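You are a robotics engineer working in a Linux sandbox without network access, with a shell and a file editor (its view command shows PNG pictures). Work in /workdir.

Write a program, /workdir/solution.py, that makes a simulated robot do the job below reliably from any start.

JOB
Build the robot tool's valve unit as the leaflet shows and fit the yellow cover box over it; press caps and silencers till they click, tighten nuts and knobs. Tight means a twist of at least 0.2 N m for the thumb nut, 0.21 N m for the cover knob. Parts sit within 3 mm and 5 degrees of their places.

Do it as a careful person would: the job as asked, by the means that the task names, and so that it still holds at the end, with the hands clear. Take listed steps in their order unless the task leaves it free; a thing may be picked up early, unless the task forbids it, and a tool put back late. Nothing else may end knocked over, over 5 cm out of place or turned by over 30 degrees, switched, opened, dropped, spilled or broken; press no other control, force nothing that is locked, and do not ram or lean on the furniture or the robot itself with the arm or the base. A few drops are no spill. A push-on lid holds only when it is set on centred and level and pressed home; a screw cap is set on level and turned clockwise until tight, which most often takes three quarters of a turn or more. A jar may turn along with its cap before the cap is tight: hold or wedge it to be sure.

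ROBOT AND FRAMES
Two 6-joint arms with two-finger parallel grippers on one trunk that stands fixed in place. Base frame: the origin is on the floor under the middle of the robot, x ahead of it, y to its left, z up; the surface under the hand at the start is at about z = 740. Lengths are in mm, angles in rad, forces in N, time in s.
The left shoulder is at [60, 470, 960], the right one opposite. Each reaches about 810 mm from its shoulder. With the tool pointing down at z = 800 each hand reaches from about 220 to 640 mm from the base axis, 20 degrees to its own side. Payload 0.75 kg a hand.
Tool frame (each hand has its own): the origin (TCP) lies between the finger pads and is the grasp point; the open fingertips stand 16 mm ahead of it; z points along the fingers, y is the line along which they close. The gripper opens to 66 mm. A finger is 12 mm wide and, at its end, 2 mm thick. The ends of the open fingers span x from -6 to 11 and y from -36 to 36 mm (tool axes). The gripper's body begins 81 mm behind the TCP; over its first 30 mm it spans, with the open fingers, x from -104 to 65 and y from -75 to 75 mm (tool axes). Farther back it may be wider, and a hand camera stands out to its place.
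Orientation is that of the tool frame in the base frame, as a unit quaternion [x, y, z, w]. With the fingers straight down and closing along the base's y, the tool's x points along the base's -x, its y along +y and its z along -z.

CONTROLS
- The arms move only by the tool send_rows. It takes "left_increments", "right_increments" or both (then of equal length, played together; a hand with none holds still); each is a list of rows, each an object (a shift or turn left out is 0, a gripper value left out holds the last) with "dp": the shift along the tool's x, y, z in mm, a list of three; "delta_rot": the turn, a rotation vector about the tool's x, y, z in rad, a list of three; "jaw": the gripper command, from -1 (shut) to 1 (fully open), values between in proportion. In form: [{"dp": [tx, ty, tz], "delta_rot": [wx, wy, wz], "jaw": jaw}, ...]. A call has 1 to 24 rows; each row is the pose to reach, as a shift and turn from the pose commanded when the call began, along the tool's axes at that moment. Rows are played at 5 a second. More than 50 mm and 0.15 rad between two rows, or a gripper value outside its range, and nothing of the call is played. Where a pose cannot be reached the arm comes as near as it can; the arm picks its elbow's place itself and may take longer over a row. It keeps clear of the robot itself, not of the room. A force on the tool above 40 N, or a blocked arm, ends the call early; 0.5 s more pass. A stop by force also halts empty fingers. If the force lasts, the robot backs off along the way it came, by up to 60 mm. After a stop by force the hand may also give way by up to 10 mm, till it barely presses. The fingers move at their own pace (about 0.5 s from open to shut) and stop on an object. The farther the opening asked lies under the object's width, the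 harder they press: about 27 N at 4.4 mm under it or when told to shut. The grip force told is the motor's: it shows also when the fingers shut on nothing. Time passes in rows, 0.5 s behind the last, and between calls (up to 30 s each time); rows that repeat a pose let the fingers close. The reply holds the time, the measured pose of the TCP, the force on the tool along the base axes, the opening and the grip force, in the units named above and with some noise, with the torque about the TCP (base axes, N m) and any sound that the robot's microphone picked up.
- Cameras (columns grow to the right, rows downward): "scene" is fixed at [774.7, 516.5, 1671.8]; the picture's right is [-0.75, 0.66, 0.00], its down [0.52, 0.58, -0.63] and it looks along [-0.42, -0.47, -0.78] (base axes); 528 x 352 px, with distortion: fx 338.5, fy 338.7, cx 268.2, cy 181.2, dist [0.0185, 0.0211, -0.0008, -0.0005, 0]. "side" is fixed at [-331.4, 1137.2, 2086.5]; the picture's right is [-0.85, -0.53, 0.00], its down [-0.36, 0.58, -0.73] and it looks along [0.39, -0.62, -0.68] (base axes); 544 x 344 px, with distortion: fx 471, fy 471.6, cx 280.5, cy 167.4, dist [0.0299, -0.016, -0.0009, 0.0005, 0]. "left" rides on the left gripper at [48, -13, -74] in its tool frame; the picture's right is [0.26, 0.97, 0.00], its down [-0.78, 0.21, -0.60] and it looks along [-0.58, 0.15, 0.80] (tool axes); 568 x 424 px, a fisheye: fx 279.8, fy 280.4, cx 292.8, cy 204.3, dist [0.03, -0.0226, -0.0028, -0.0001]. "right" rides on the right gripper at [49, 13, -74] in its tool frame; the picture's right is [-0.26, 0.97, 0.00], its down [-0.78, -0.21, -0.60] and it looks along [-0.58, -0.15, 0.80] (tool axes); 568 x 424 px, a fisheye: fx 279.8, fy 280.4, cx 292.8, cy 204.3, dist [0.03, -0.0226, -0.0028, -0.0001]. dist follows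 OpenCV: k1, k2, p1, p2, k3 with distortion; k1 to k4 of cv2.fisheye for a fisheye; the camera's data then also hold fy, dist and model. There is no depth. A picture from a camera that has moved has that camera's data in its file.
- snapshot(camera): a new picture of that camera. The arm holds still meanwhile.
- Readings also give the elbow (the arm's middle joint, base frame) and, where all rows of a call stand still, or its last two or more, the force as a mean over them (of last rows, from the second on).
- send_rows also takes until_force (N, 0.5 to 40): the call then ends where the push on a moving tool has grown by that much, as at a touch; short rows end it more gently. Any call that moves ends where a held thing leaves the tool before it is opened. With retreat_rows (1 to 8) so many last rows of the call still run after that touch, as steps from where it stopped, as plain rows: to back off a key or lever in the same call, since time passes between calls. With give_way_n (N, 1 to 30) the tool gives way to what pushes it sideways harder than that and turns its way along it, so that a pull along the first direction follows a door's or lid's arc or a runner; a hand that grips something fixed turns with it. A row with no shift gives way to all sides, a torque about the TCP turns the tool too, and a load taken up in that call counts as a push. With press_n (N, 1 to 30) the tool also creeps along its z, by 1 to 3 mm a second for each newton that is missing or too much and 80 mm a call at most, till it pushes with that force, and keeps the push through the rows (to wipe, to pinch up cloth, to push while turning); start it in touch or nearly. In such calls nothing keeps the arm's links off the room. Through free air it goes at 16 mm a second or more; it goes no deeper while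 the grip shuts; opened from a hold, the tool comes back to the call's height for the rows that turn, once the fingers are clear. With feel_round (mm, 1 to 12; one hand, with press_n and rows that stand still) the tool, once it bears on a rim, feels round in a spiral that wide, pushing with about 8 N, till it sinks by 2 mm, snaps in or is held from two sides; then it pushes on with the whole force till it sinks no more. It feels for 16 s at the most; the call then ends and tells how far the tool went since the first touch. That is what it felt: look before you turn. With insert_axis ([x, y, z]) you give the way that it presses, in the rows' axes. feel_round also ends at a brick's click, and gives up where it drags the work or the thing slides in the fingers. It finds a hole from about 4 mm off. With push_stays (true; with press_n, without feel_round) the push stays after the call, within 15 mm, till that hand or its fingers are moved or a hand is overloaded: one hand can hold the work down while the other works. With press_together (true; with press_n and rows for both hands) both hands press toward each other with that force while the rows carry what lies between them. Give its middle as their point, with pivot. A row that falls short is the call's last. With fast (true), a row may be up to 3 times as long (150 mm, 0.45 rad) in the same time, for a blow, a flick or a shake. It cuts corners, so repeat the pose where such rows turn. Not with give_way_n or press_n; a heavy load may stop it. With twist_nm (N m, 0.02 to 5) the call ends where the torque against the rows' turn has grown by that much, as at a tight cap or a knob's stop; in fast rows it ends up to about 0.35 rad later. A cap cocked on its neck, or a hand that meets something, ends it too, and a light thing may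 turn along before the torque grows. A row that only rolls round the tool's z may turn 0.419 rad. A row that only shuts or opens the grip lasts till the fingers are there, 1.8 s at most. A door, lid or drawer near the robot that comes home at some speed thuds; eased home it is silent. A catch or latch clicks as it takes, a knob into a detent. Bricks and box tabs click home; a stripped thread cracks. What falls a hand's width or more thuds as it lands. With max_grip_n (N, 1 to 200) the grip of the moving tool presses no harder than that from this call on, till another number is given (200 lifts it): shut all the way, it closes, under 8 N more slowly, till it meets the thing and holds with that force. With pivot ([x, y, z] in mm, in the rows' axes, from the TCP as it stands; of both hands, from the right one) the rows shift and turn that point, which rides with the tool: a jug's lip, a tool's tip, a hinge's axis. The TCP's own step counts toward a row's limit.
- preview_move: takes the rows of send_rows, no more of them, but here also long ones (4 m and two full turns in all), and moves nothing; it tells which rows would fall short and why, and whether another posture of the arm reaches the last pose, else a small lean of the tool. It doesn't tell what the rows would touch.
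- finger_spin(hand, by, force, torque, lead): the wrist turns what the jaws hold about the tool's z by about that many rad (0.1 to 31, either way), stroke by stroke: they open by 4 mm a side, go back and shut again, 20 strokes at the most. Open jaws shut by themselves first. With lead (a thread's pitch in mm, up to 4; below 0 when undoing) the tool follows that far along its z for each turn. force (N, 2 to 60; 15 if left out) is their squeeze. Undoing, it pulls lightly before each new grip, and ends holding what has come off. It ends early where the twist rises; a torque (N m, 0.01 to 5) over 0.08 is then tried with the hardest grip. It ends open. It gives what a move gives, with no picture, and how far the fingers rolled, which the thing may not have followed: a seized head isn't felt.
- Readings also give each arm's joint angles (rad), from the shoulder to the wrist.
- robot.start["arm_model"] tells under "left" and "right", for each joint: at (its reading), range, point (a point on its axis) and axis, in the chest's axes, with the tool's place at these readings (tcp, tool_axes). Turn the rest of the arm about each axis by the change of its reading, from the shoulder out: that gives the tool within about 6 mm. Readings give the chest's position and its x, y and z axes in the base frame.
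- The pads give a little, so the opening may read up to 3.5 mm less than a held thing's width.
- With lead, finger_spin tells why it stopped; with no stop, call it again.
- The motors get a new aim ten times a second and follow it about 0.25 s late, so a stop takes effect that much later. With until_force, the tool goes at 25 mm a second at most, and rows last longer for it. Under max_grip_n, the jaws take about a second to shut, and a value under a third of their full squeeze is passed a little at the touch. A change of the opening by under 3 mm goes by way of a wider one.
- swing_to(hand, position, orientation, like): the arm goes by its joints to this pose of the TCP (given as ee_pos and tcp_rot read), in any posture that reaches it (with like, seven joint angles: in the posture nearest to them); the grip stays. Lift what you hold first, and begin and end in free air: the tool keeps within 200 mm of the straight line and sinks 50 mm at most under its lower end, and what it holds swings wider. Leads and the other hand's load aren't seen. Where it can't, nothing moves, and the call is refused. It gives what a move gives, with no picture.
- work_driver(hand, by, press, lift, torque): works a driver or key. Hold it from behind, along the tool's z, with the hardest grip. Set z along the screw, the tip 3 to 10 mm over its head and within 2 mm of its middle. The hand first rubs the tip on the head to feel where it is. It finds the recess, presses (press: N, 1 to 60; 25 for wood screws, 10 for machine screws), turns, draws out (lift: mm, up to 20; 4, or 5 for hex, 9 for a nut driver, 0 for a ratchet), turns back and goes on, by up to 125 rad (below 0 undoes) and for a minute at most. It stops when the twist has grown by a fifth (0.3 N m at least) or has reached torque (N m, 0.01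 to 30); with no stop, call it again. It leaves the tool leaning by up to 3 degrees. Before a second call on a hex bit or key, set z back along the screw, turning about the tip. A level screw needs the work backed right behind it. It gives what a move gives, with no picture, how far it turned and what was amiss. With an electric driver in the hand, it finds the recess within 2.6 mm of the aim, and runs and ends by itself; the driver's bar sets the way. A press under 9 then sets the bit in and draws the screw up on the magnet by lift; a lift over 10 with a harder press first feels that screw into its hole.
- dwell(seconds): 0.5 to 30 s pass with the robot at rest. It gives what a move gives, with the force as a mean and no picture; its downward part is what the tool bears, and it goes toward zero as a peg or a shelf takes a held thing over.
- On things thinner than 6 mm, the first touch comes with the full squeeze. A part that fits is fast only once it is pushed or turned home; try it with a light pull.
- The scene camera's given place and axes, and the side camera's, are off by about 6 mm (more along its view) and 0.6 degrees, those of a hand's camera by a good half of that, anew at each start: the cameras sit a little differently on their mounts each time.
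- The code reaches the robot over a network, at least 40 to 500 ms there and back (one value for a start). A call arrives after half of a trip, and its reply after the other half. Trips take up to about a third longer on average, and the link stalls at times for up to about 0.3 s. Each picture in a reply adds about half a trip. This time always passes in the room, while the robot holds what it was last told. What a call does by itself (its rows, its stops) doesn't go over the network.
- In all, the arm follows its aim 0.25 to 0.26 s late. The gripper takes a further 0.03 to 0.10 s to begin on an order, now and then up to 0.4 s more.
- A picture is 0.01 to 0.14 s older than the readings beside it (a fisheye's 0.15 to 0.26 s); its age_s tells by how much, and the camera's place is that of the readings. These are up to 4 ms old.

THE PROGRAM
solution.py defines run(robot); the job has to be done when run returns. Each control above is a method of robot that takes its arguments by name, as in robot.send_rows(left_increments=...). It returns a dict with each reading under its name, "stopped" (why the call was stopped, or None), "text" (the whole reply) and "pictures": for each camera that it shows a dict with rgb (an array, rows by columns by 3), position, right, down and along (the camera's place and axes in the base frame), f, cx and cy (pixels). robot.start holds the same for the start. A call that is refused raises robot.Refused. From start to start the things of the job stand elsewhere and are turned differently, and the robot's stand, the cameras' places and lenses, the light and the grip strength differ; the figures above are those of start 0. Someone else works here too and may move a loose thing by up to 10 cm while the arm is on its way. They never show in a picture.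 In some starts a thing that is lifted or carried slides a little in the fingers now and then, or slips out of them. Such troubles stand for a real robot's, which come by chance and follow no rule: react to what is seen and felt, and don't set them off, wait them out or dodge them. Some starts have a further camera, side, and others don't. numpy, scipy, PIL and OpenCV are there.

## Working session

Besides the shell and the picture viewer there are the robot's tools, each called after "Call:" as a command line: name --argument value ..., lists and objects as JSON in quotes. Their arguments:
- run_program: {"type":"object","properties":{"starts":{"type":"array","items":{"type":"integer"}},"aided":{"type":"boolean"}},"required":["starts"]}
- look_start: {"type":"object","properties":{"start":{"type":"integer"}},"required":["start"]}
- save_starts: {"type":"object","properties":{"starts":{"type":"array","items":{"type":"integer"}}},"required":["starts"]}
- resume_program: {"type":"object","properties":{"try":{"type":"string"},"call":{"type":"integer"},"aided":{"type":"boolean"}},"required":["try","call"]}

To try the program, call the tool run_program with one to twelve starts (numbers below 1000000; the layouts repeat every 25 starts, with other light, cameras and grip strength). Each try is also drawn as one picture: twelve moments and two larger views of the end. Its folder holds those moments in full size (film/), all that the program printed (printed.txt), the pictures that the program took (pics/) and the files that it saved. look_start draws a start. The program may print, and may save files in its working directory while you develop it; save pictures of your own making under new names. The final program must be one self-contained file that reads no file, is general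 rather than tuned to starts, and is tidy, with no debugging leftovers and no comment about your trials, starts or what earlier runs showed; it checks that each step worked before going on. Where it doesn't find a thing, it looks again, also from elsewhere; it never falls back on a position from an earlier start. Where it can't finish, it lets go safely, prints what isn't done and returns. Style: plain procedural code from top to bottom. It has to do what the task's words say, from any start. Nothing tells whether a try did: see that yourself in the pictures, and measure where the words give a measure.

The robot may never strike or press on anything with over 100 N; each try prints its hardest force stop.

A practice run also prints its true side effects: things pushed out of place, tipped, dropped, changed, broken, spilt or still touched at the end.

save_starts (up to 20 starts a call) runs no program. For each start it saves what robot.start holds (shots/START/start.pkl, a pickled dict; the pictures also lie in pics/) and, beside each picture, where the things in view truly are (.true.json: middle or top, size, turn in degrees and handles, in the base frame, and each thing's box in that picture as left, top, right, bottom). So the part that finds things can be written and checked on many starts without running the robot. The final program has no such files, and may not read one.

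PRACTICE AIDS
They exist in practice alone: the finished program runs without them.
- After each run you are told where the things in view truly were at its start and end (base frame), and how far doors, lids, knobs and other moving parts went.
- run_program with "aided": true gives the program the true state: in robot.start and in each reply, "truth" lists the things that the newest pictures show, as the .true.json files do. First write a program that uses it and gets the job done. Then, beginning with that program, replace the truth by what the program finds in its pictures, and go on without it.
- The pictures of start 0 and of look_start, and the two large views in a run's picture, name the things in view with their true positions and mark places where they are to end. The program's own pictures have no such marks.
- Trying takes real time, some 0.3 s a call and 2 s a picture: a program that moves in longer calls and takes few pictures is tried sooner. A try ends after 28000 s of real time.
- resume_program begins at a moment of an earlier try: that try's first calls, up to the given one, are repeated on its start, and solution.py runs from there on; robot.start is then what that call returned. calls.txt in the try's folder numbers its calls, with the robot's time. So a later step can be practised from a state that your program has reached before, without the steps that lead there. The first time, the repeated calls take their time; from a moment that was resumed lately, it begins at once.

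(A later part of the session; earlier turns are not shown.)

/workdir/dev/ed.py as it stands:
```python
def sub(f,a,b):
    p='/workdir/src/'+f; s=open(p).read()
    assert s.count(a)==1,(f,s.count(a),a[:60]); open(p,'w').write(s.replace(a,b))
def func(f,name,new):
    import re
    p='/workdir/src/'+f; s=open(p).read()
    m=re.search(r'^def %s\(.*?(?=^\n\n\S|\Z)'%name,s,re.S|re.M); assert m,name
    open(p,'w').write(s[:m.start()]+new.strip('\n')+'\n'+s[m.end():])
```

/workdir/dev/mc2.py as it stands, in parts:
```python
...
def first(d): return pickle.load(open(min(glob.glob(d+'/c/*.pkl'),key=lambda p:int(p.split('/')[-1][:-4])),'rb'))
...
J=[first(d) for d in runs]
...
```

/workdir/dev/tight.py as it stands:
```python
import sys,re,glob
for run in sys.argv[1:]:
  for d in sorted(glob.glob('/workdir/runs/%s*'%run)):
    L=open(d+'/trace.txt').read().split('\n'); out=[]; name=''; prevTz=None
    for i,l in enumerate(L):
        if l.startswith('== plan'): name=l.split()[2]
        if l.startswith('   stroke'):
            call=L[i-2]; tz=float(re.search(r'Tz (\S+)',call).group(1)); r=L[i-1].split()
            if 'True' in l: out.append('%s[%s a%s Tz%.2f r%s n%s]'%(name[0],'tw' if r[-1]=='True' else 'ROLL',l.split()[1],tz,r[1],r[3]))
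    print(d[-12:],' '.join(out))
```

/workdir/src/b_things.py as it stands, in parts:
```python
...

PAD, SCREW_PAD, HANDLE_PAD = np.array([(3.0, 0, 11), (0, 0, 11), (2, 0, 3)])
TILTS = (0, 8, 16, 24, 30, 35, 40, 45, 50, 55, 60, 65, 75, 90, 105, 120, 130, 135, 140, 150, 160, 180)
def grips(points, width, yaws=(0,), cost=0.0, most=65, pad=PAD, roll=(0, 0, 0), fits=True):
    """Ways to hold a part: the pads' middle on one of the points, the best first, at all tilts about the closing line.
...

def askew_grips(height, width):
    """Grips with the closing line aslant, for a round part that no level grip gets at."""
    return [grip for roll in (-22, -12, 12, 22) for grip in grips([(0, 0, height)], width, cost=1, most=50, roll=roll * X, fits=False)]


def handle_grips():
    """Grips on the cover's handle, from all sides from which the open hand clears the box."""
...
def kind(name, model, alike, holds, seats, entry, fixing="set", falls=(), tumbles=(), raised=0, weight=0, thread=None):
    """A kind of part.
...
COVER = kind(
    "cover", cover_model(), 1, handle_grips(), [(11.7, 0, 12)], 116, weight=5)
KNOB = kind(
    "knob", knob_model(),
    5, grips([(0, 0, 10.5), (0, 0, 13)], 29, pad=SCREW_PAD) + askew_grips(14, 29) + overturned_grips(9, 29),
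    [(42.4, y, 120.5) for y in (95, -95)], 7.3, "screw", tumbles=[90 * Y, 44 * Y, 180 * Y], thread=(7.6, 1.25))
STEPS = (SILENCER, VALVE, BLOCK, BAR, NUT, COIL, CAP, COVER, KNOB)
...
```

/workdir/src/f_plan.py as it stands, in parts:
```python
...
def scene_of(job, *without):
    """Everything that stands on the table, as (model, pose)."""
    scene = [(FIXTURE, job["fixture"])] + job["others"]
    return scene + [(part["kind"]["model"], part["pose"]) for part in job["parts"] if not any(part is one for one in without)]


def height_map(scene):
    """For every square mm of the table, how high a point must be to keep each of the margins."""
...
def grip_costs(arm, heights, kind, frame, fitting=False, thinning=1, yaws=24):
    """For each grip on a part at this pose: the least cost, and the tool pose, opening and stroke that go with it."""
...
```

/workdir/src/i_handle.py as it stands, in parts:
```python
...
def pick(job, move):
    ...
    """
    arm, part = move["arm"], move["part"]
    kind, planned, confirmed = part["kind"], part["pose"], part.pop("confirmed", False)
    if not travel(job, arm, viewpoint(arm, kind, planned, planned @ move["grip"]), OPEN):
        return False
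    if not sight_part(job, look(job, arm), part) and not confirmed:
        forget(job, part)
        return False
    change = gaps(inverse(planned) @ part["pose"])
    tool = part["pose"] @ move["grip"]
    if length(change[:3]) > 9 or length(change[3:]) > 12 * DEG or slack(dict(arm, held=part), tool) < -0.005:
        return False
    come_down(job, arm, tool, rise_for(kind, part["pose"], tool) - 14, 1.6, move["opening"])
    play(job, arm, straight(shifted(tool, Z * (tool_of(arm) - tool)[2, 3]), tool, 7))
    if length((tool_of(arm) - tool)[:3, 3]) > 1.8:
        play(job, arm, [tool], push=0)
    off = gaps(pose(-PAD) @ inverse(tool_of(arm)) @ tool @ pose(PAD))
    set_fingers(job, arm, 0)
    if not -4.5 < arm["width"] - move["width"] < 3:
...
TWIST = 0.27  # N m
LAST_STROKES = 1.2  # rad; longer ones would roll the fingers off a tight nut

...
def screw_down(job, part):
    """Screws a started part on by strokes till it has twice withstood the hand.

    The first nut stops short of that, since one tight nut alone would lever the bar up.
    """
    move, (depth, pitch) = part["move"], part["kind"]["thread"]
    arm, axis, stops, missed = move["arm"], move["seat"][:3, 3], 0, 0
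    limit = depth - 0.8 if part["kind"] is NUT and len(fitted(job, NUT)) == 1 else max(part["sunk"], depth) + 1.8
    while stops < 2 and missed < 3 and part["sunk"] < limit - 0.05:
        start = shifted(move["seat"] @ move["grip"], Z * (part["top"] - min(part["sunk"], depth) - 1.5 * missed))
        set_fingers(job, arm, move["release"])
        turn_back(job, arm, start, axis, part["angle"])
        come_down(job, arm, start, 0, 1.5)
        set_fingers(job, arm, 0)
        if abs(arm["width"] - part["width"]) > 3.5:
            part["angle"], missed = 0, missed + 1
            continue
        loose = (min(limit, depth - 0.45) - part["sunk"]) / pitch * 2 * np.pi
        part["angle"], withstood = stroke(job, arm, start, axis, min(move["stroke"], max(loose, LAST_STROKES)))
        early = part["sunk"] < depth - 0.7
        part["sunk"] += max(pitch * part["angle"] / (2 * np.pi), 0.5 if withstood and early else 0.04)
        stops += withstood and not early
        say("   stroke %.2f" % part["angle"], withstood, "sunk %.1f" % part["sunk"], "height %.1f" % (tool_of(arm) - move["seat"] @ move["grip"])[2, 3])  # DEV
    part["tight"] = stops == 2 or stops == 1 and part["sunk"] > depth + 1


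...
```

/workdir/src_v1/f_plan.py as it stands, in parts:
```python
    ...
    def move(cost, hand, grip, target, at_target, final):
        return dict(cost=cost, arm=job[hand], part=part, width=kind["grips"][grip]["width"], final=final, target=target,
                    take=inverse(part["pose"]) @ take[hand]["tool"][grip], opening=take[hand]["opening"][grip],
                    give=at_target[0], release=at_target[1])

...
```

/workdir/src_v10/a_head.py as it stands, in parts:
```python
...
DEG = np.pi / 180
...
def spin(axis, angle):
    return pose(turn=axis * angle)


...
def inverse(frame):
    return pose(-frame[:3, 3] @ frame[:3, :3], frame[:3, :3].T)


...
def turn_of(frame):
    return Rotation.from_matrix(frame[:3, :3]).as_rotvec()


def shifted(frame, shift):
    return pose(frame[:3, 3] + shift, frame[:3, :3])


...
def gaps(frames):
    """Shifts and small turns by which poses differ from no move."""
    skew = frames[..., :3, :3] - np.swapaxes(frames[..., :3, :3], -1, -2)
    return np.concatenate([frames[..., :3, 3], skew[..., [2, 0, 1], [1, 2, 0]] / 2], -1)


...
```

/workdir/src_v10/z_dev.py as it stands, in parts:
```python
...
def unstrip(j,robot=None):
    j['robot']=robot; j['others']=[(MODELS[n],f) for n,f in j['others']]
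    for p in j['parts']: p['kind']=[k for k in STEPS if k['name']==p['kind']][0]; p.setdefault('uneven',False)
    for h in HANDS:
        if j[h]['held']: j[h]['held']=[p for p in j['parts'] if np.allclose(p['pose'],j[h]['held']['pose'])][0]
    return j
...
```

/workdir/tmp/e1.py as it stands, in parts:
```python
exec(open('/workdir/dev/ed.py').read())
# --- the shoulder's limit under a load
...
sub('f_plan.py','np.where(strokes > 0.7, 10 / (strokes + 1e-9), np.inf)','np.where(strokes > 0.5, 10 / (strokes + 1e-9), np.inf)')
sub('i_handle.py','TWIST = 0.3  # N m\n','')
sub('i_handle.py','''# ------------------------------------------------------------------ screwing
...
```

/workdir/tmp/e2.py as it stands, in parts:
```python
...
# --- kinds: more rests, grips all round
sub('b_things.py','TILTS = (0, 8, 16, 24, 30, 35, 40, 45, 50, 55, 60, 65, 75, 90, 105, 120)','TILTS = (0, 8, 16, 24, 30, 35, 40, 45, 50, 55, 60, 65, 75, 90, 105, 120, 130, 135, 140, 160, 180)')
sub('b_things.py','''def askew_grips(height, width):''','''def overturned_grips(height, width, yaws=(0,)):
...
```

```bash
cd /workdir && cat > dev/t99.py <<'EOF'
import sys; sys.argv=sys.argv[:1]
exec(open('/workdir/dev/mc2.py').read())
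job=unstrip(first('/workdir/runs/040_start763')); f0=job['fixture'][:3,3].copy(); true=lambda f:np.array([round((f[0]-33)/50)*50+33,round(f[1]/50)*50,740])
p=[p for p in job['parts'] if p['kind'] is KNOB][0]
base=scene_of(job,*[p for p in job['parts'] if p['kind'] is not COVER])
Hs=[height_map(base),height_map(base+[(k['model'],job['fixture']@s) for k in STEPS[:-2] for s in k['seats']])]
T0=S.TILTS
def G(h,pad,rolls,tilts=T0):
    S.TILTS=tilts; return [g for r in rolls for g in grips([(0,0,h)],29,most=55,roll=r*X,pad=np.array(pad,float))]
fine=(30,35,38,41,44,47,50,55)
for name,g in dict(now=KNOB['grips'],tip=G(14,(3,0,13),(0,)),tip5=G(14,(3,0,13),(-22,-12,0,12,22)),tip5f=G(14,(3,0,13),(-22,-12,0,12,22),fine),tip9=G(14,(3,0,13),(-30,-22,-14,-7,0,7,14,22,30),fine),
   tipp=G(15,(4,0,14),(-22,-12,0,12,22)),tippp=G(15,(5,0,16),(-22,-12,0,12,22)),tipp0=G(15,(5,0,15),(0,))).items():
  o=[]
  for H in Hs:
    cs=[]
    for j in J[:24]:
        d=(f0-true(f0))-(j['fixture'][:3,3]-true(j['fixture'][:3,3]))
        cs.append(grip_costs(dict(job['left'],errors=j['left']['errors']+np.r_[np.zeros(12),d,0,0]),H,dict(KNOB,grips=g),shifted(p['pose'],(-1,0,0)),yaws=72)['cost'].min())
    o.append('none %d median %.1f'%(np.isinf(cs).sum(),np.median(cs)))
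  print(name,len(g),o,flush=True)
print(np.array([j['left']['errors'][1]/DEG for j in J]).round(1))
EOF
python dev/t99.py; grep -h "plan knob.*REGRIP" runs/036_start713/trace.txt runs/037_start713/trace.txt runs/038_start738/trace.txt 2>/dev/null | cut -c1-150
```

```text
now 134 ['none 17 median inf', 'none 17 median inf']
tip 19 ['none 1 median 8.7', 'none 12 median inf']
tip5 95 ['none 1 median 8.7', 'none 1 median 9.7']
tip5f 80 ['none 1 median 8.0', 'none 1 median 9.7']
tip9 144 ['none 1 median 8.0', 'none 1 median 9.7']
tipp 95 ['none 0 median 3.8', 'none 0 median 6.1']
tippp 95 ['none 0 median 3.6', 'none 0 median 4.8']
tipp0 19 ['none 0 median 3.8', 'none 6 median 9.3']
[ 0.3 -0.   0.   0.3  0.1  0.8 -0.5  0.2 -0.1  0.3  0.2 -0.1  0.3  0.3  0.3 -0.1  0.3  0.6 -0.1  0.1 -0.2 -0.   0.4  0.4  0.4 -0.1  0.1  0.4  0.3  0.7  0.4  0.5 -0.5  0.4 -0.3 -0.1  0.4 -0.6  0.3
  0.1  0.2  0.2  0.2  0.2  0.4  0.  -0.1 -0.2 -0.3  0.7 -0.1 -0.1  0.2  0.5  0.1  0.5 -0.3  0.2  0.1  0.1]
== plan knob left cost 20.6 REGRIP w 29 tilt 41>41 [649.  56. 740.] [310. 230. 740.] 45.0 45.0 stroke 0
== plan knob left cost 19.2 REGRIP w 29 tilt 45>45 [648.  54. 740.] [310. 230. 740.] 45.0 45.0 stroke 0
== plan knob left cost 19.5 REGRIP w 29 tilt 41>41 [648.  56. 740.] [310. 230. 740.] 45.0 45.0 stroke 0
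```

```bash
cd /workdir && grep -h "pulled up by" runs/03[6-9]*/trace.txt runs/040*/trace.txt | awk '{print $6-$4, $4, $6}' | sort -n | awk '{a[NR]=$0} END{for(i=1;i<=NR;i++) if(i<45||i%20==0) printf "%s | ", a[i]; print NR}'; echo; python dev/tight.py 040 | tail -30; sed -n 1,12p runs/040_start761/trace.txt | cut -c1-200; grep -n "rub_in" -A1 runs/040_start759/trace.txt runs/040_start766/trace.txt runs/039_start758/trace.txt | cut -c1-250 | head -12
```

```text
-29.3 37.3 8 | -27.1 33.1 6 | -20.1 20.1 -0 | -19.7 26.7 7 | -16.9 15.9 -1 | -16.7 21.7 5 | -16.3 22.3 6 | -16 22.0 6 | -15.8 22.8 7 | -15.6 22.6 7 | -14.5 20.5 6 | -14.2 20.2 6 | -12.9 19.9 7 | -11.5 18.5 7 | -11.2 17.2 6 | -10.5 16.5 6 | -10.5 18.5 8 | -8.7 14.7 6 | -8.4 14.4 6 | -8.2 14.2 6 | -8.1 17.1 9 | -7.9 15.9 8 | -7.8 15.8 8 | -7.4 14.4 7 | -6.6 14.6 8 | -6.4 14.4 8 | -6.3 14.3 8 | -6.2 1.2 -5 | -6.1 14.1 8 | -5.8 12.8 7 | -5.6 13.6 8 | -5 12.0 7 | -4.8 11.8 7 | -4.6 10.6 6 | -4.5 0.5 -4 | -4.5 12.5 8 | -3.9 11.9 8 | -3 11.0 8 | -2.4 1.4 -1 | -1.1 0.1 -1 | 4.6 0.4 5 | 9.4 7.6 17 | 10.5 4.5 15 | 10.7 4.3 15 | 15.3 2.7 18 | 16.8 2.2 19 | 18.4 0.6 19 | 19.1 2.9 22 | 19.7 0.3 20 | 20.5 1.5 22 | 21.3 1.7 23 | 21.8 0.2 22 | 22.9 0.1 23 | 24.9 1.1 26 | 28.8 0.2 29 | 263

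040_start758 t[tw a0.55 Tz-0.13 r0.5 n0.0] t[tw a0.11 Tz-0.32 r0.3 n0.0] t[tw a0.44 Tz-0.24 r1.6 n1.5] t[ROLL a1.20 Tz0.39 r4.1 n0.8] k[tw a0.76 Tz-0.18 r1.6 n1.4] k[ROLL a1.20 Tz0.00 r18.0 n27.6] k[tw a0.22 Tz-0.23 r0.1 n-0.1] k[tw a0.11 Tz-0.39 r0.2 n0.0]
040_start759 t[tw a0.44 Tz-0.13 r1.2 n-0.1] t[tw a0.55 Tz-0.02 r1.5 n1.4] t[tw a0.44 Tz-0.19 r1.8 n1.3] t[tw a0.98 Tz0.15 r9.2 n5.8] k[tw a0.76 Tz-0.31 r0.5 n1.6] k[tw a0.11 Tz-0.12 r1.6 n-0.6] k[tw a0.87 Tz-0.19 r0.5 n1.3] k[tw a0.11 Tz-0.38 r0.8 n0.0]
040_start760 t[tw a0.55 Tz-0.11 r0.8 n0.0] t[tw a0.65 Tz-0.15 r3.5 n1.5] t[tw a1.09 Tz-0.06 r1.2 n1.6] t[tw a0.33 Tz-0.08 r1.6 n1.4] k[tw a1.20 Tz-0.20 r0.9 n1.5] k[tw a0.44 Tz-0.41 r1.7 n2.5] k[tw a0.76 Tz-0.18 r0.5 n0.0] k[tw a0.11 Tz-0.31 r0.6 n0.0]
040_start761 t[tw a0.76 Tz-0.21 r1.2 n-0.1] t[tw a0.00 Tz-0.03 r2.4 n-0.1] t[tw a0.44 Tz-0.12 r0.4 n-0.1] t[tw a0.44 Tz-0.18 r1.7 n1.9] k[tw a1.09 Tz-0.34 r1.1 n0.0] k[tw a0.33 Tz-0.33 r1.1 n1.6] k[tw a0.76 Tz-0.22 r1.3 n2.0] k[tw a0.11 Tz-0.44 r0.3 n0.0]
040_start762 t[tw a1.09 Tz-0.07 r8.2 n1.3] t[tw a0.65 Tz-0.13 r2.7 n0.8] t[tw a0.55 Tz-0.05 r0.4 n1.5] t[tw a0.65 Tz-0.07 r2.9 n0.8] k[tw a1.09 Tz-0.23 r2.0 n1.2] k[tw a0.44 Tz-0.13 r1.8 n1.8] k[tw a0.55 Tz-0.11 r2.1 n1.4] k[ROLL a1.20 Tz0.48 r7.5 n2.3]
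040_start763 t[tw a0.65 Tz-0.15 r1.2 n2.2] t[ROLL a1.20 Tz0.17 r5.7 n0.8] t[tw a0.76 Tz-0.34 r0.4 n-0.1] t[tw a0.22 Tz-0.22 r0.4 n0.1] k[tw a0.11 Tz-0.28 r0.4 n0.1] k[tw a0.11 Tz-0.27 r0.9 n0.0]
040_start764 t[tw a0.76 Tz-0.05 r5.3 n1.9] t[tw a0.76 Tz-0.09 r6.2 n1.7] t[ROLL a1.20 Tz0.28 r4.1 n0.4] t[tw a0.11 Tz-0.08 r0.5 n0.1] k[tw a0.44 Tz-0.27 r0.8 n1.5] k[tw a0.44 Tz-0.38 r0.2 n2.0] k[tw a1.09 Tz-0.26 r1.5 n1.7] k[tw a0.55 Tz-0.10 r0.7 n1.5]
040_start765 t[tw a0.11 Tz-0.44 r0.6 n-0.4] t[ROLL a1.20 Tz0.11 r14.5 n24.5] t[tw a0.48 Tz0.02 r0.9 n1.5] t[ROLL a1.20 Tz0.06 r14.1 n15.3] k[tw a0.33 Tz-0.30 r1.1 n2.0] k[tw a0.55 Tz-0.20 r0.2 n1.9] k[tw a1.09 Tz-0.13 r0.8 n0.8] k[tw a0.44 Tz-0.37 r3.0 n1.9]
040_start766 t[tw a0.22 Tz-0.21 r0.6 n0.0] t[tw a0.33 Tz-0.42 r1.5 n1.1] t[tw a0.55 Tz-0.33 r0.9 n1.9] t[tw a0.11 Tz-0.23 r0.5 n-0.6] k[tw a0.22 Tz-0.17 r0.7 n0.4] k[tw a0.00 Tz-0.34 r0.7 n0.0] k[tw a0.22 Tz-0.17 r0.1 n0.2] k[tw a0.11 Tz-0.43 r0.5 n0.6]
040_start768 t[tw a0.76 Tz-0.07 r1.4 n1.5] t[tw a0.76 Tz-0.26 r8.5 n1.0] t[tw a0.65 Tz-0.12 r0.8 n0.0] t[tw a0.22 Tz0.07 r0.4 n0.2] k[tw a0.22 Tz-0.23 r1.3 n0.1] k[tw a0.22 Tz-0.36 r0.9 n0.9] k[tw a0.55 Tz-0.37 r1.6 n1.9] k[tw a0.55 Tz-0.38 r1.8 n1.7]
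040_start769 t[tw a0.33 Tz-0.17 r0.3 n1.6] t[ROLL a1.09 Tz0.00 r14.9 n24.7] t[tw a0.87 Tz-0.27 r0.8 n-0.4] t[tw a0.76 Tz-0.32 r3.7 n0.4] k[tw a0.98 Tz-0.21 r1.0 n1.6] k[tw a0.33 Tz-0.21 r0.6 n1.7] k[tw a0.44 Tz-0.38 r0.8 n2.3] k[tw a0.65 Tz-0.13 r1.7 n1.5]
040_start771 t[tw a0.98 Tz-0.20 r1.4 n-0.1] t[tw a0.44 Tz-0.22 r0.3 n1.0] t[tw a0.87 Tz-0.26 r0.6 n0.0] t[tw a0.22 Tz-0.07 r1.0 n0.2] k[tw a0.11 Tz-0.23 r1.5 n0.9] k[tw a0.33 Tz-0.27 r0.9 n1.8] k[tw a0.44 Tz-0.46 r0.8 n0.4] k[tw a0.00 Tz-0.56 r0.4 n-0.3]
  #1 t=4 r 14 travel/travel [ 289.8 -498.2 1011. ] off [-0.2  1.8  1. ] 1.0 deg F [ 9. -0.  3.] Tz -0.02 w 66.0 g 0.0   
no route [ 416.08 -191.5  1065.75]
  #2 t=6 l  8 calibration_tour/travel [ 303.8    0.  1024.6] off [-2.2 -1.1 10.7] 0.8 deg F [-4.  7. -2.] Tz 0.05 w 66.0 g 0.0   
  #3 picture 0 left
fingers 0.8311529933312617 90 [ 0.05 -0.57  1.41  0.    0.    0.  ]
fixture 0.8759478573241741 435 [-11.92 -20.23   0.27  -1.01   1.11  -2.1 ]
no route [ 432.19 -207.03  986.42]
no route [ 362.87 -266.44  972.19]
  #4 t=8 l  6 calibration_tour/travel [ 320.  -110.9  971.9] off [ 0.5 -1.5  5.8] 0.8 deg F [-1.  2.  3.] Tz 0.05 w 66.0 g 0.0   
  #5 picture 1 left
fingers 0.879724353005033 95 [0.02 0.17 0.05 0.   0.   0.  ]
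fixture 0.7812919166785038 602 [ 1.9   2.15  0.43  0.35 -0.37  0.21]
runs/040_start759/trace.txt:137:  #76 t=167 l 23 push_in/rub_in [482.  -66.6 813. ] off [-1.7  0.7 -6. ] 0.3 deg F [-11.  15.  -1.] Tz 0.03 w 13.7 g 26.1  stopped in row 16 (left hand): the force on the tool passed its limit at 40 N (the readings are
runs/040_start759/trace.txt-138-   left [-1.68  0.74  0.6 ]
--
runs/040_start759/trace.txt:244:  #146 t=312 l 23 push_in/rub_in [436.2 -83.4 821.1] off [-1.  -0.7 -4.8] 0.3 deg F [ 20. -22.  -2.] Tz -0.14 w 53.6 g 26.4   
runs/040_start759/trace.txt-245-   left [-1.05 -0.75  0.64]
--
runs/040_start766/trace.txt:143:  #79 t=144 l 23 push_in/rub_in [484.1 -30.6 813.1] off [ 0.2  0.5 -7.3] 0.5 deg F [  9. -10.  -0.] Tz 0.02 w 14.1 g 33.4  stopped in row 17 (left hand): the force on the tool passed its limit at 40 N (the readings are
runs/040_start766/trace.txt-144-   left [0.23 0.46 0.59]
--
runs/040_start766/trace.txt:180:  #102 t=187 l 23 push_in/rub_in [433.3  51.  817.6] off [-0.2  0.3 -4.5] 0.4 deg F [ 18. -19.  -6.] Tz 0.03 w 53.3 g 32.5   
runs/040_start766/trace.txt-181-   left [-0.22  0.27 -0.23]
--
```

```bash
cd /workdir && cat > tmp/e.py <<'EOF'
exec(open('/workdir/dev/ed.py').read())
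sub('b_things.py',"PAD, SCREW_PAD, HANDLE_PAD = np.array([(3.0, 0, 11), (0, 0, 11), (2, 0, 3)])","PAD, SCREW_PAD, HANDLE_PAD, FINGERTIP = np.array([(3.0, 0, 11), (0, 0, 11), (2, 0, 3), (4, 0, 14)])")
func('b_things.py','askew_grips','''
def askew_grips(height, width):
    """Grips with the closing line aslant or by the very fingertips, for a round part that no plain grip gets at."""
    return [grip for higher, pad, rolls in ((0, PAD, (-22, -12, 12, 22)), (1, FINGERTIP, (-22, -12, 0, 12, 22))) for roll in rolls
            for grip in grips([(0, 0, height + higher)], width, cost=1 + 2 * higher, most=50, pad=pad, roll=roll * X, fits=False)]
''')
sub('i_handle.py','''    change = gaps(inverse(planned) @ part["pose"])
    tool = part["pose"] @ move["grip"]
''','''    own_turn = spin(Z, kind["round"] * turn_of(inverse(planned) @ part["pose"])[2])
    move.update(grip=inverse(own_turn) @ move["grip"], seat=move["seat"] @ own_turn, origin=part["pose"])
    change, tool = gaps(inverse(planned @ own_turn) @ part["pose"]), part["pose"] @ move["grip"]
''')
sub('i_handle.py',"LAST_STROKES = 1.2  # rad; longer ones would roll the fingers off a tight nut","LAST_STROKES = (1.2, 0.8)  # rad, before and after the first stop; longer ones would roll the fingers off a tight nut")
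sub('i_handle.py',"max(loose, LAST_STROKES)","max(loose, LAST_STROKES[stops])")
EOF
python tmp/e.py; python dev/build.py; python dev/mc2.py 13 8 18; (ONLY=nut,cover,knob python dev/dry.py 0 1 2 3 4 5 6 7 8 9 10 11 > tmp/d1.txt &  ONLY=nut,cover,knob python dev/dry.py 12 13 14 15 17 18 19 20 21 22 23 24 > tmp/d2.txt; wait); cat tmp/d1.txt tmp/d2.txt | sed 's/| over[^|]*//g' | cut -c1-260 | grep -E "^(8|13|18|19) |FAIL|OOR|NOR|Err"
```

```text
2209 lines
13 knob [650.  55. 749.] none 0/24 median 3.9
8 [431. -51.] |  nut l24>24s165(8.8) |  nut r0>0s315(2.5) | knob r27>27@240,0(21.5) | knob l45>45@390,149(20.1) | knob l24>24s120(7.4) | knob r0>0s300(2.9) elbow 1.01 14s
13 [482. 103.] |  nut l16>16s315(3.6) |  nut r35>35s90(11.0) | knob l40>40@310,229(15.8) | knob l0>0s300(2.3) | knob r45>45s90(12.7) elbow 1.12 10s
18 [444. 104.] |  nut l0>0s315(2.5) |  nut l8>8s135(5.7) | knob l30>30@259,250(9.3) | knob l0>0s300(2.4) | knob l49>49@310,-140(25.5) | knob l30>30s90(9.9) elbow 1.08 11s
19 [432. 100.] |  nut l24>24s315(4.3) |  nut r24>24s105(8.6) | knob l24>24@240,239(10.0) | knob l8>8s315(2.4) | knob l45>45@290,-150(24.7) | knob l30>30s90(9.9) elbow 1.03 13s
```

```bash
cd /workdir; ls; wc -l src/*.py; cat src/f_plan.py
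```

```text
dev
pics
runs
shots
solution.py
src
src_v1
src_v10
src_v2
src_v3
src_v4
src_v5
src_v6
src_v7
src_v8
src_v9
start0
tmp
   101 src/a_head.py
    75 src/b_solids.py
   183 src/b_things.py
    30 src/c_colours.py
   234 src/d_vision.py
   284 src/e_arm.py
   298 src/f_plan.py
   125 src/g_survey.py
   302 src/h_find.py
   449 src/i_handle.py
    59 src/j_run.py
    60 src/z_dev.py
  2200 total

# ------------------------------------------------------------------ keeping clear of things

MAP_LOW, MAP_SHAPE = np.array([40.0, -790]), (900, 1580)
MARGINS = (0, 1, 2, 4, 7, 12, 18)
PARKED = dict(left=tool_pose((290, 500, 1010)), right=tool_pose((290, -500, 1010)))


def scene_of(job, *without):
    """Everything that stands on the table, as (model, pose)."""
    scene = [(FIXTURE, job["fixture"])] + job["others"]
    return scene + [(part["kind"]["model"], part["pose"]) for part in job["parts"] if not any(part is one for one in without)]


def height_map(scene):
    """For every square mm of the table, how high a point must be to keep each of the margins."""
    top = np.zeros(MAP_SHAPE, np.int16)
    for model, frame in scene:
        for piece in model:
            corners = carry(frame, piece["corners"])[:, :2] - MAP_LOW
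            low, high = np.clip([corners.min(0), corners.max(0) + 1], 0, MAP_SHAPE).astype(int)
            cells = np.moveaxis(np.mgrid[low[0]:high[0], low[1]:high[1]], 0, -1) + MAP_LOW
            normals = piece["planes"][:, :3] @ frame[:3, :3].T
            rise = np.where(abs(normals[:, 2]) < 1e-6, 1e-6, normals[:, 2])
            heights = (normals @ frame[:3, 3] - piece["planes"][:, 3] - cells @ normals[:, :2].T) / rise - TABLE_Z
            roof, floor = heights[..., rise > 0].min(-1), heights[..., rise < 0].max(-1)
            patch = top[low[0]:high[0], low[1]:high[1]]
            patch[:] = np.maximum(patch, np.where(roof >= floor, 4 * roof, 0))
    levels = []
    for margin in range(MARGINS[-1] + 1):
        if margin in MARGINS:
            levels.append(top + (2 if margin < 10 else 4) * margin)
        top = cv2.dilate(top, cv2.getStructuringElement(cv2.MORPH_RECT if margin % 2 else cv2.MORPH_CROSS, (3, 3)))
    return np.array(levels)


def room(heights, points):
    """For sets of points (set, xyz, point): the widest of the margins that all of a set keep; -1 where one touches."""
    row, column = (np.clip(points[:, k] - float(MAP_LOW[k] - 0.5), 0, MAP_SHAPE[k] - 1).astype(np.int32) for k in (0, 1))
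    cells, rises, flat = row * MAP_SHAPE[1] + column, 4 * (points[:, 2] - TABLE_Z), heights.reshape(len(MARGINS), -1)
    near = np.nonzero(flat[-1].take(cells) > rises)
    kept = np.full(len(points), len(MARGINS))
    np.minimum.at(kept, near[0], (flat.take(cells[near], 1) <= rises[near]).sum(0))
    return np.array((-1,) + MARGINS)[kept]


def hand_room(arm, heights, frames, opening, load=np.zeros((0, 3)), thinning=1):
    """The margin that hand, forearm and load keep at each of these tool poses."""
    own = np.float32(np.concatenate([hand_points(round(opening))[::thinning], load]).T)
    around = np.array([(0, 0, -40), (25, 25, -30), (25, -25, -30), (-25, 25, -30), (-25, -25, -30)])
    joints = joints_at(arm["hand"], frames)
    along = (about(2, joints[:, 0]) @ about(1, joints[:, 1] + joints[:, 2]))[..., 2:]
    forearm = frames[:, :3, 3:] - HAND_LENGTH * frames[:, :3, 2:3] - along * np.arange(0, 240, 15)
    found = [np.zeros(0)]
    for first in range(0, len(frames), 30 * thinning):
        some = slice(first, first + 30 * thinning)
        hand = np.float32(frames[some, :3, :3]) @ own + np.float32(frames[some, :3, 3:])
        found.append(room(heights, np.concatenate([hand] + [np.float32(forearm[some] + step[:, None]) for step in around], 2)))
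    return np.concatenate(found)


def route(arm, heights, goal, lowest=0):
    """A way to a pose: up, across as low as is safe, and down. None where there is none."""
    held, opening, load = arm["held"], OPEN, np.zeros((0, 3))
    if held:
        opening, load = arm["width"], carry(held["in_hand"], np.concatenate([held["kind"]["skin"]["points"], held["kind"]["corners"]]))
        load = np.concatenate([load, load - 0.15 * np.ptp(held["kind"]["corners"][:, 2]) * held["in_hand"][:3, 2]])
    start, best = tool_of(arm), (0, None)
    for level in range(max(lowest, 790), 1100, 30):
        high = [within_reach(arm, shifted(end, Z * (level - end[2, 3]))) if level > end[2, 3] + 8 else end for end in (start, goal)]
        across = between(arm, *high)
        up = straight(start, high[0], 25) + [high[0]] if high[0] is not start else []
        down = [high[1]] + straight(high[1], goal, 25) if high[1] is not goal else []
        path = np.array(up + across + down)
        slanted = [step for step in up + down if min(length(step[:2, 3] - end[:2, 3]) for end in (start, goal)) > 6]
        margin = hand_room(arm, heights, np.array(between(arm, *high, 14) + slanted), opening, load).min()
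        if slack(arm, path).min() > min(0.005, slack(arm, start)) and margin > best[0]:
            best = (margin, list(path))
        if best[0] == MARGINS[-1]:
            break
    return best[1]


def whole_arm(arm, joints):
    upper, shoulder = about(2, joints[0]) @ about(1, joints[1]), SHOULDER[arm["hand"]]
    return [(UPPER_LIMB, pose(shoulder, upper)), (LOWER_LIMB, pose(shoulder + upper @ UPPER_ARM, upper @ about(1, joints[2]))),
            (WHOLE_HAND, tool_of(arm, joints))]


def heights_for(job, arm):
    """The height map of all that an arm has to keep clear of, the other arm too."""
    other = job[other_hand(arm["hand"])]
    return height_map(scene_of(job, arm["held"]) + ([] if other["parked"] else whole_arm(other, other["joints"])))


def travel(job, arm, goal, opening=None):
    """Takes the tool to a pose over the top of everything, the other arm out of the way; returns whether it got there."""
    other = job[other_hand(arm["hand"])]
    if not other["parked"] and goal is not PARKED[arm["hand"]] and not other["held"]:
        travel(job, other, PARKED[other["hand"]])
    heights = heights_for(job, arm)
    for lowest in (0, 0, 970, 1030):
        path = route(arm, heights, goal, lowest)
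        if path is None:
            say("no route", goal[:3, 3])  # DEV
            return False
        arm["parked"] = False
        if not play(job, arm, path + path[-1:], opening)["stopped"] and length(tool_of(arm)[:3, 3] - goal[:3, 3]) < 25:
            arm["parked"] = goal is PARKED[arm["hand"]]
            return True
    return False


# ------------------------------------------------------------------ choosing grips

ROOM_COST = np.array([np.inf, 6.0, 2.5, 1.2, 0.5, 0.2, 0.0, 0.0])
TAKING, LEAVING = (16, 9), (10, 5)
REGRIP_COST = 5.0


def rise_for(kind, frame, tool):
    """How far above a grip the tool stops to look."""
    return max(carry(frame, kind["corners"])[:, 2].max() + 18 - carry(tool, (3, 0, 16))[2], 35)


def perched(kind, frame):
    """Whether a part at this pose stands on something other than the table."""
    return carry(frame, kind["corners"])[:, 2].min() > TABLE_Z + 2.5


def crowding(frames, points):
    """What it costs to come near the robot's own base, which the robot keeps about a centimetre from."""
    beyond = frames[:, ::2, :3] @ points.T + frames[:, ::2, 3:] - ROBOT_BASE[0]["corners"].max(0)[::2, None]
    return 0.3 * np.clip(11 - beyond.max(1).min(1), 0, 8)


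def grip_costs(arm, heights, kind, frame, fitting=False, thinning=1, yaws=24):
    """For each grip on a part at this pose: the least cost, and the tool pose, opening and stroke that go with it."""
    arm, turns = dict(arm, held=dict(kind=kind)), turns_round(yaws) if kind["round"] else kind["turns"]
    tools = frame @ turns @ np.array([grip["tool"] for grip in kind["grips"]])[:, None]
    above = tools + np.outer((0, 0, kind["approach"] if fitting else 50, 0), (0, 0, 0, 1))
    free, joints = np.minimum(slack(arm, tools), slack(arm, above)), joints_for(arm, above)
    lean, askew = np.arccos(np.clip(-tools[..., 2, 2], -1, 1)), abs(tools[..., 2, 1])
    allowed = [[grip["fits"] or not fitting] for grip in kind["grips"]] & (free > 0.03 * fitting) & (askew < 0.7) & (lean < 68 * DEG)
    costs = np.where(allowed, (1 + 1.8 * fitting) * (lean / (40 * DEG)) ** 2, np.inf)
    costs += 3 * askew + 8 * np.maximum(0.15 - free, 0) + 4 * (free < 0.03) + (3 + kind["weight"]) * np.maximum(0.9 + 0.07 * kind["weight"] - joints[..., 2], 0)
    widths = np.array([grip["width"] for grip in kind["grips"]])[:, None] + np.zeros(costs.shape)
    extra, openings, strokes = np.full(costs.shape, np.inf), np.zeros(costs.shape), np.zeros(costs.shape)
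    for rank, spare in enumerate(LEAVING if fitting else TAKING):
        for width in np.unique(widths):
            some = np.isfinite(costs) & (widths == width) & (extra > 0.6 * rank)
            opening = min(width + spare, OPEN)
            margins = hand_room(arm, heights, tools[some], opening, thinning=thinning)
            tight = ROOM_COST[np.searchsorted((-1,) + MARGINS, margins)] + 0.6 * rank
            tight += crowding(tools[some], hand_points(round(opening))[::3 + 2 * thinning])
            openings[some] = np.where(tight < extra[some], opening, openings[some])
            extra[some] = np.minimum(tight, extra[some])
    if fitting and kind["fixing"] == "screw":
        usable = unbroken = (free > 0.12) & (joints[..., 2] > 0.8) & (extra < 1.5)
        smooth = abs(joints - np.roll(joints, -1, 1)).max(-1) < 0.7
        for step in range(1, len(turns)):
            unbroken = unbroken & np.roll(usable & smooth, step, 1)
            strokes += unbroken * 2 * np.pi / len(turns)
        costs += np.where(strokes > 0.5, 10 / (strokes + 1e-9), np.inf)
    else:
        costs += 0.15 * abs(joints[..., 5]) + 0.75 * (not fitting and perched(kind, frame))
    each, best = np.arange(len(costs)), np.argmin(costs + extra, 1)
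    found = dict(cost=costs + extra, tool=tools, opening=openings, stroke=strokes, lean=lean, roll=joints[..., 5])
    return {key: values[each, best] for key, values in found.items()}


def grips_at(job, heights, kind, frame, fitting=False, thinning=1):
    """grip_costs for both hands; where a round part is hard to get at, more finely."""
    for yaws in (24, 72):
        both = [grip_costs(job[hand], heights, kind, frame, fitting, thinning, yaws) for hand in HANDS]
        if min(each["cost"].min() for each in both) < 4 or thinning > 1 or fitting or not kind["round"]:
            break
    return dict({key: np.array([each[key] for each in both]) for key in both[0]}, frame=frame, rough=thinning > 1)


def carrying_costs(kind, source, ends):
    """What each grip costs at each end; a heavy part also swings out of level when a leaning hand rolls on the way."""
    costs, rolls = (np.array([end[key] for end in ends]) for key in ("cost", "roll"))
    return costs + 6 * kind["weight"] * source["lean"] * (1 - np.cos((rolls - source["roll"]) / 2))


def free_spots(heights, part, ledge=0):
    """Poses in which a part could rest on open table, upright or on its side if it lies so, where both arms reach well.

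    ledge: the height of what it may partly stand on.
    """
    kind = part["kind"]
    open_table = cv2.distanceTransform((heights[0] <= 4 * ledge).astype(np.uint8), cv2.DIST_L2, 3)
    spots = np.mgrid[220:620:10, -430:500:10].reshape(2, -1).T
    far = np.max([np.linalg.norm(spots - SHOULDER[hand][:2], axis=1) for hand in HANDS], 0)
    handy = np.minimum(open_table[tuple((spots - MAP_LOW).astype(int).T)], 60) - 0.12 * np.maximum(far, 560)
    choices = [(np.eye(4), [0] if kind["round"] else np.arange(0, 360 / len(kind["turns"]), 30))]
    lying = [rest for rest in kind["lying"] if abs(rest[2, 2]) < 0.2]
    if lying and part["pose"][2, 2] < 0.9:
        choices.append((max(lying, key=lambda rest: rest[2, :3] @ part["pose"][2, :3] > 0.7), np.arange(0, 360, 30)))
    frames = []
    for rest, yaws in choices:
        for yaw in yaws:
            frame = spin(Z, yaw * DEG) @ rest
            foot = (carry(frame, kind["skin"]["points"])[:, :2] + (spots - MAP_LOW)[:, None]).astype(np.int32)
            merit = np.where(open_table[foot[..., 0], foot[..., 1]].min(1) > 12, handy, -np.inf)
            lifts = heights[0][foot[..., 0], foot[..., 1]].max(1) / 8
            for _ in range(max(4, 12 // len(yaws))):
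                best = np.argmax(merit)
                if np.isfinite(merit[best]) and (lifts[best] > 0) == (ledge > 0):
                    frames.append(shifted(frame, (*spots[best], TABLE_Z + lifts[best])))
                merit[np.linalg.norm(spots - spots[best], axis=1) < 55] = -np.inf
    return frames


def plan_move(job, part, seat, regrips=True, aside=False, coming=()):
    """The best next move for a part: straight to its seat, or to a spot from which new grips get it there.

    coming: what will stand on the table before the part is taken again.
    """
    kind, heights = part["kind"], height_map(scene_of(job, part))
    holding = np.array([[job[hand]["held"] is part] for hand in HANDS])
    if holding.any():
        kind = dict(kind, grips=kind["grips"] + [dict(tool=inverse(part["in_hand"]), width=part["width"], cost=0.0, fits=True)])
    own = np.array([grip["cost"] for grip in kind["grips"]])
    source = grips_at(job, heights, kind, part["pose"])
    heights = np.maximum(heights, height_map(coming)) if coming else heights
    ends = [grips_at(job, heights, kind, job["fixture"] @ seat, True)]
    taking = source["cost"] + own + [[0.3 * job[hand]["parked"]] for hand in HANDS]
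    if holding.any():
        taking = np.where(holding & (np.arange(len(own)) == len(own) - 1), 0, np.inf)
    if aside or regrips and (taking + carrying_costs(kind, source, ends)).min() > taking.min() + ends[0]["cost"].min() + REGRIP_COST + 1:
        spots = free_spots(heights, part) + (free_spots(heights, part, 14) if kind is COVER else [])
        ends += [grips_at(job, heights, kind, spot, thinning=13) for spot in spots]
    while True:
        steps = np.array([(end["cost"] + own + carrying_costs(kind, end, ends)).min((1, 2)) for end in ends]) + REGRIP_COST
        onward = np.r_[0, steps[1:, 0]]
        for _ in range(2):
            onward = np.minimum(onward, (steps + onward).min(1))
        onward[0] = np.inf if aside else 0
        total = taking + carrying_costs(kind, source, ends) + onward[:, None, None]
        end, hand, grip = np.unravel_index(np.argmin(total), total.shape)
        if not ends[end]["rough"]:
            break
        ends[end] = grips_at(job, heights, kind, ends[end]["frame"])
    halts, onward[0] = [end], 0
    while halts[-1] and len(halts) < 4:
        halts.append(np.argmin(steps[halts[-1]] + onward))
    held = part["in_hand"] if holding.any() else inverse(source["tool"][hand, grip]) @ part["pose"]
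    return dict(cost=total.min(), arm=job[HANDS[hand]], part=part, grip=inverse(held), width=kind["grips"][grip]["width"],
                origin=part["pose"], final=end == 0, opening=source["opening"][hand, grip], seat=ends[end]["tool"][hand, grip] @ held,
                release=ends[end]["opening"][hand, grip], stroke=ends[end]["stroke"][hand, grip], halts=[ends[k]["frame"] for k in halts],
                least=(taking.min(1), ends[0]["cost"].min(1)),  # DEV
                )


def best_move(job, kind, seat):
    """The cheapest move towards a seat among the loose parts of a kind, or None. One that lies on the seat comes first."""
    parts = [part for part in job["parts"] if part["kind"] is kind and not part["placed"]]
    parts = [part for part in parts if length((middle_of(part) - carry(job["fixture"] @ seat, kind["middle"]))[:2]) < 20] or parts
    for regrips, limit in ((False, REGRIP_COST + 2), (True, np.inf)):
        moves = [move for move in (plan_move(job, part, seat, regrips) for part in parts) if move["cost"] < limit]
        if moves:
            return min(moves, key=lambda each: each["cost"])
    return None


def freeing_move(job, kind):
    """A move that sets a loose neighbour aside which keeps the hands from a part of this kind; else None."""
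    loose = [part for part in job["parts"] if not part["placed"]]
    for part in [part for part in loose if part["kind"] is kind]:
        near = sorted(loose, key=lambda each: length(middle_of(each) - middle_of(part)))[1:6]
        for group in [[each] for each in near] + [near]:
            if np.isfinite(grips_at(job, height_map(scene_of(job, part, *group)), kind, part["pose"])["cost"]).any():
                for neighbour in group:
                    move = plan_move(job, neighbour, neighbour["kind"]["seats"][-1], aside=True)
                    if np.isfinite(move["cost"]):
                        return move
    return None


def clearing_move(job, kind, cleared):
    """A move that takes a later part out of this step's way, or from where this step's parts would bar the way to it; else None."""
    later = [part for part in job["parts"] if NAMES.index(part["kind"]["name"]) > NAMES.index(kind["name"])]
    fitted, halts = [(kind["model"], job["fixture"] @ seat) for seat in kind["seats"]], []
    if kind is COVER:
        move = best_move(dict(job, parts=[part for part in job["parts"] if part["kind"] is not KNOB]), kind, kind["seats"][0])
        halts = [(kind["model"], frame) for frame in move["halts"]] if move else []
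    for part in later:
        if (length((part["pose"] - job["fixture"])[:2, 3]) < 270 or halts) and not any(part is each for each in cleared):
            heights = height_map(scene_of(job, part))
            then = grips_at(job, np.maximum(heights, height_map(fitted)), part["kind"], part["pose"])["cost"].min()
            barred = then > 4 and then > grips_at(job, heights, part["kind"], part["pose"])["cost"].min() + 2
            if barred or room(height_map(halts), carry(part["pose"], part["kind"]["corners"] + 30 * Z).T[None])[0] < MARGINS[-1]:
                move = plan_move(job, part, part["kind"]["seats"][0], aside=True, coming=fitted + halts)
                if np.isfinite(move["cost"]):
                    return move
    return None
```

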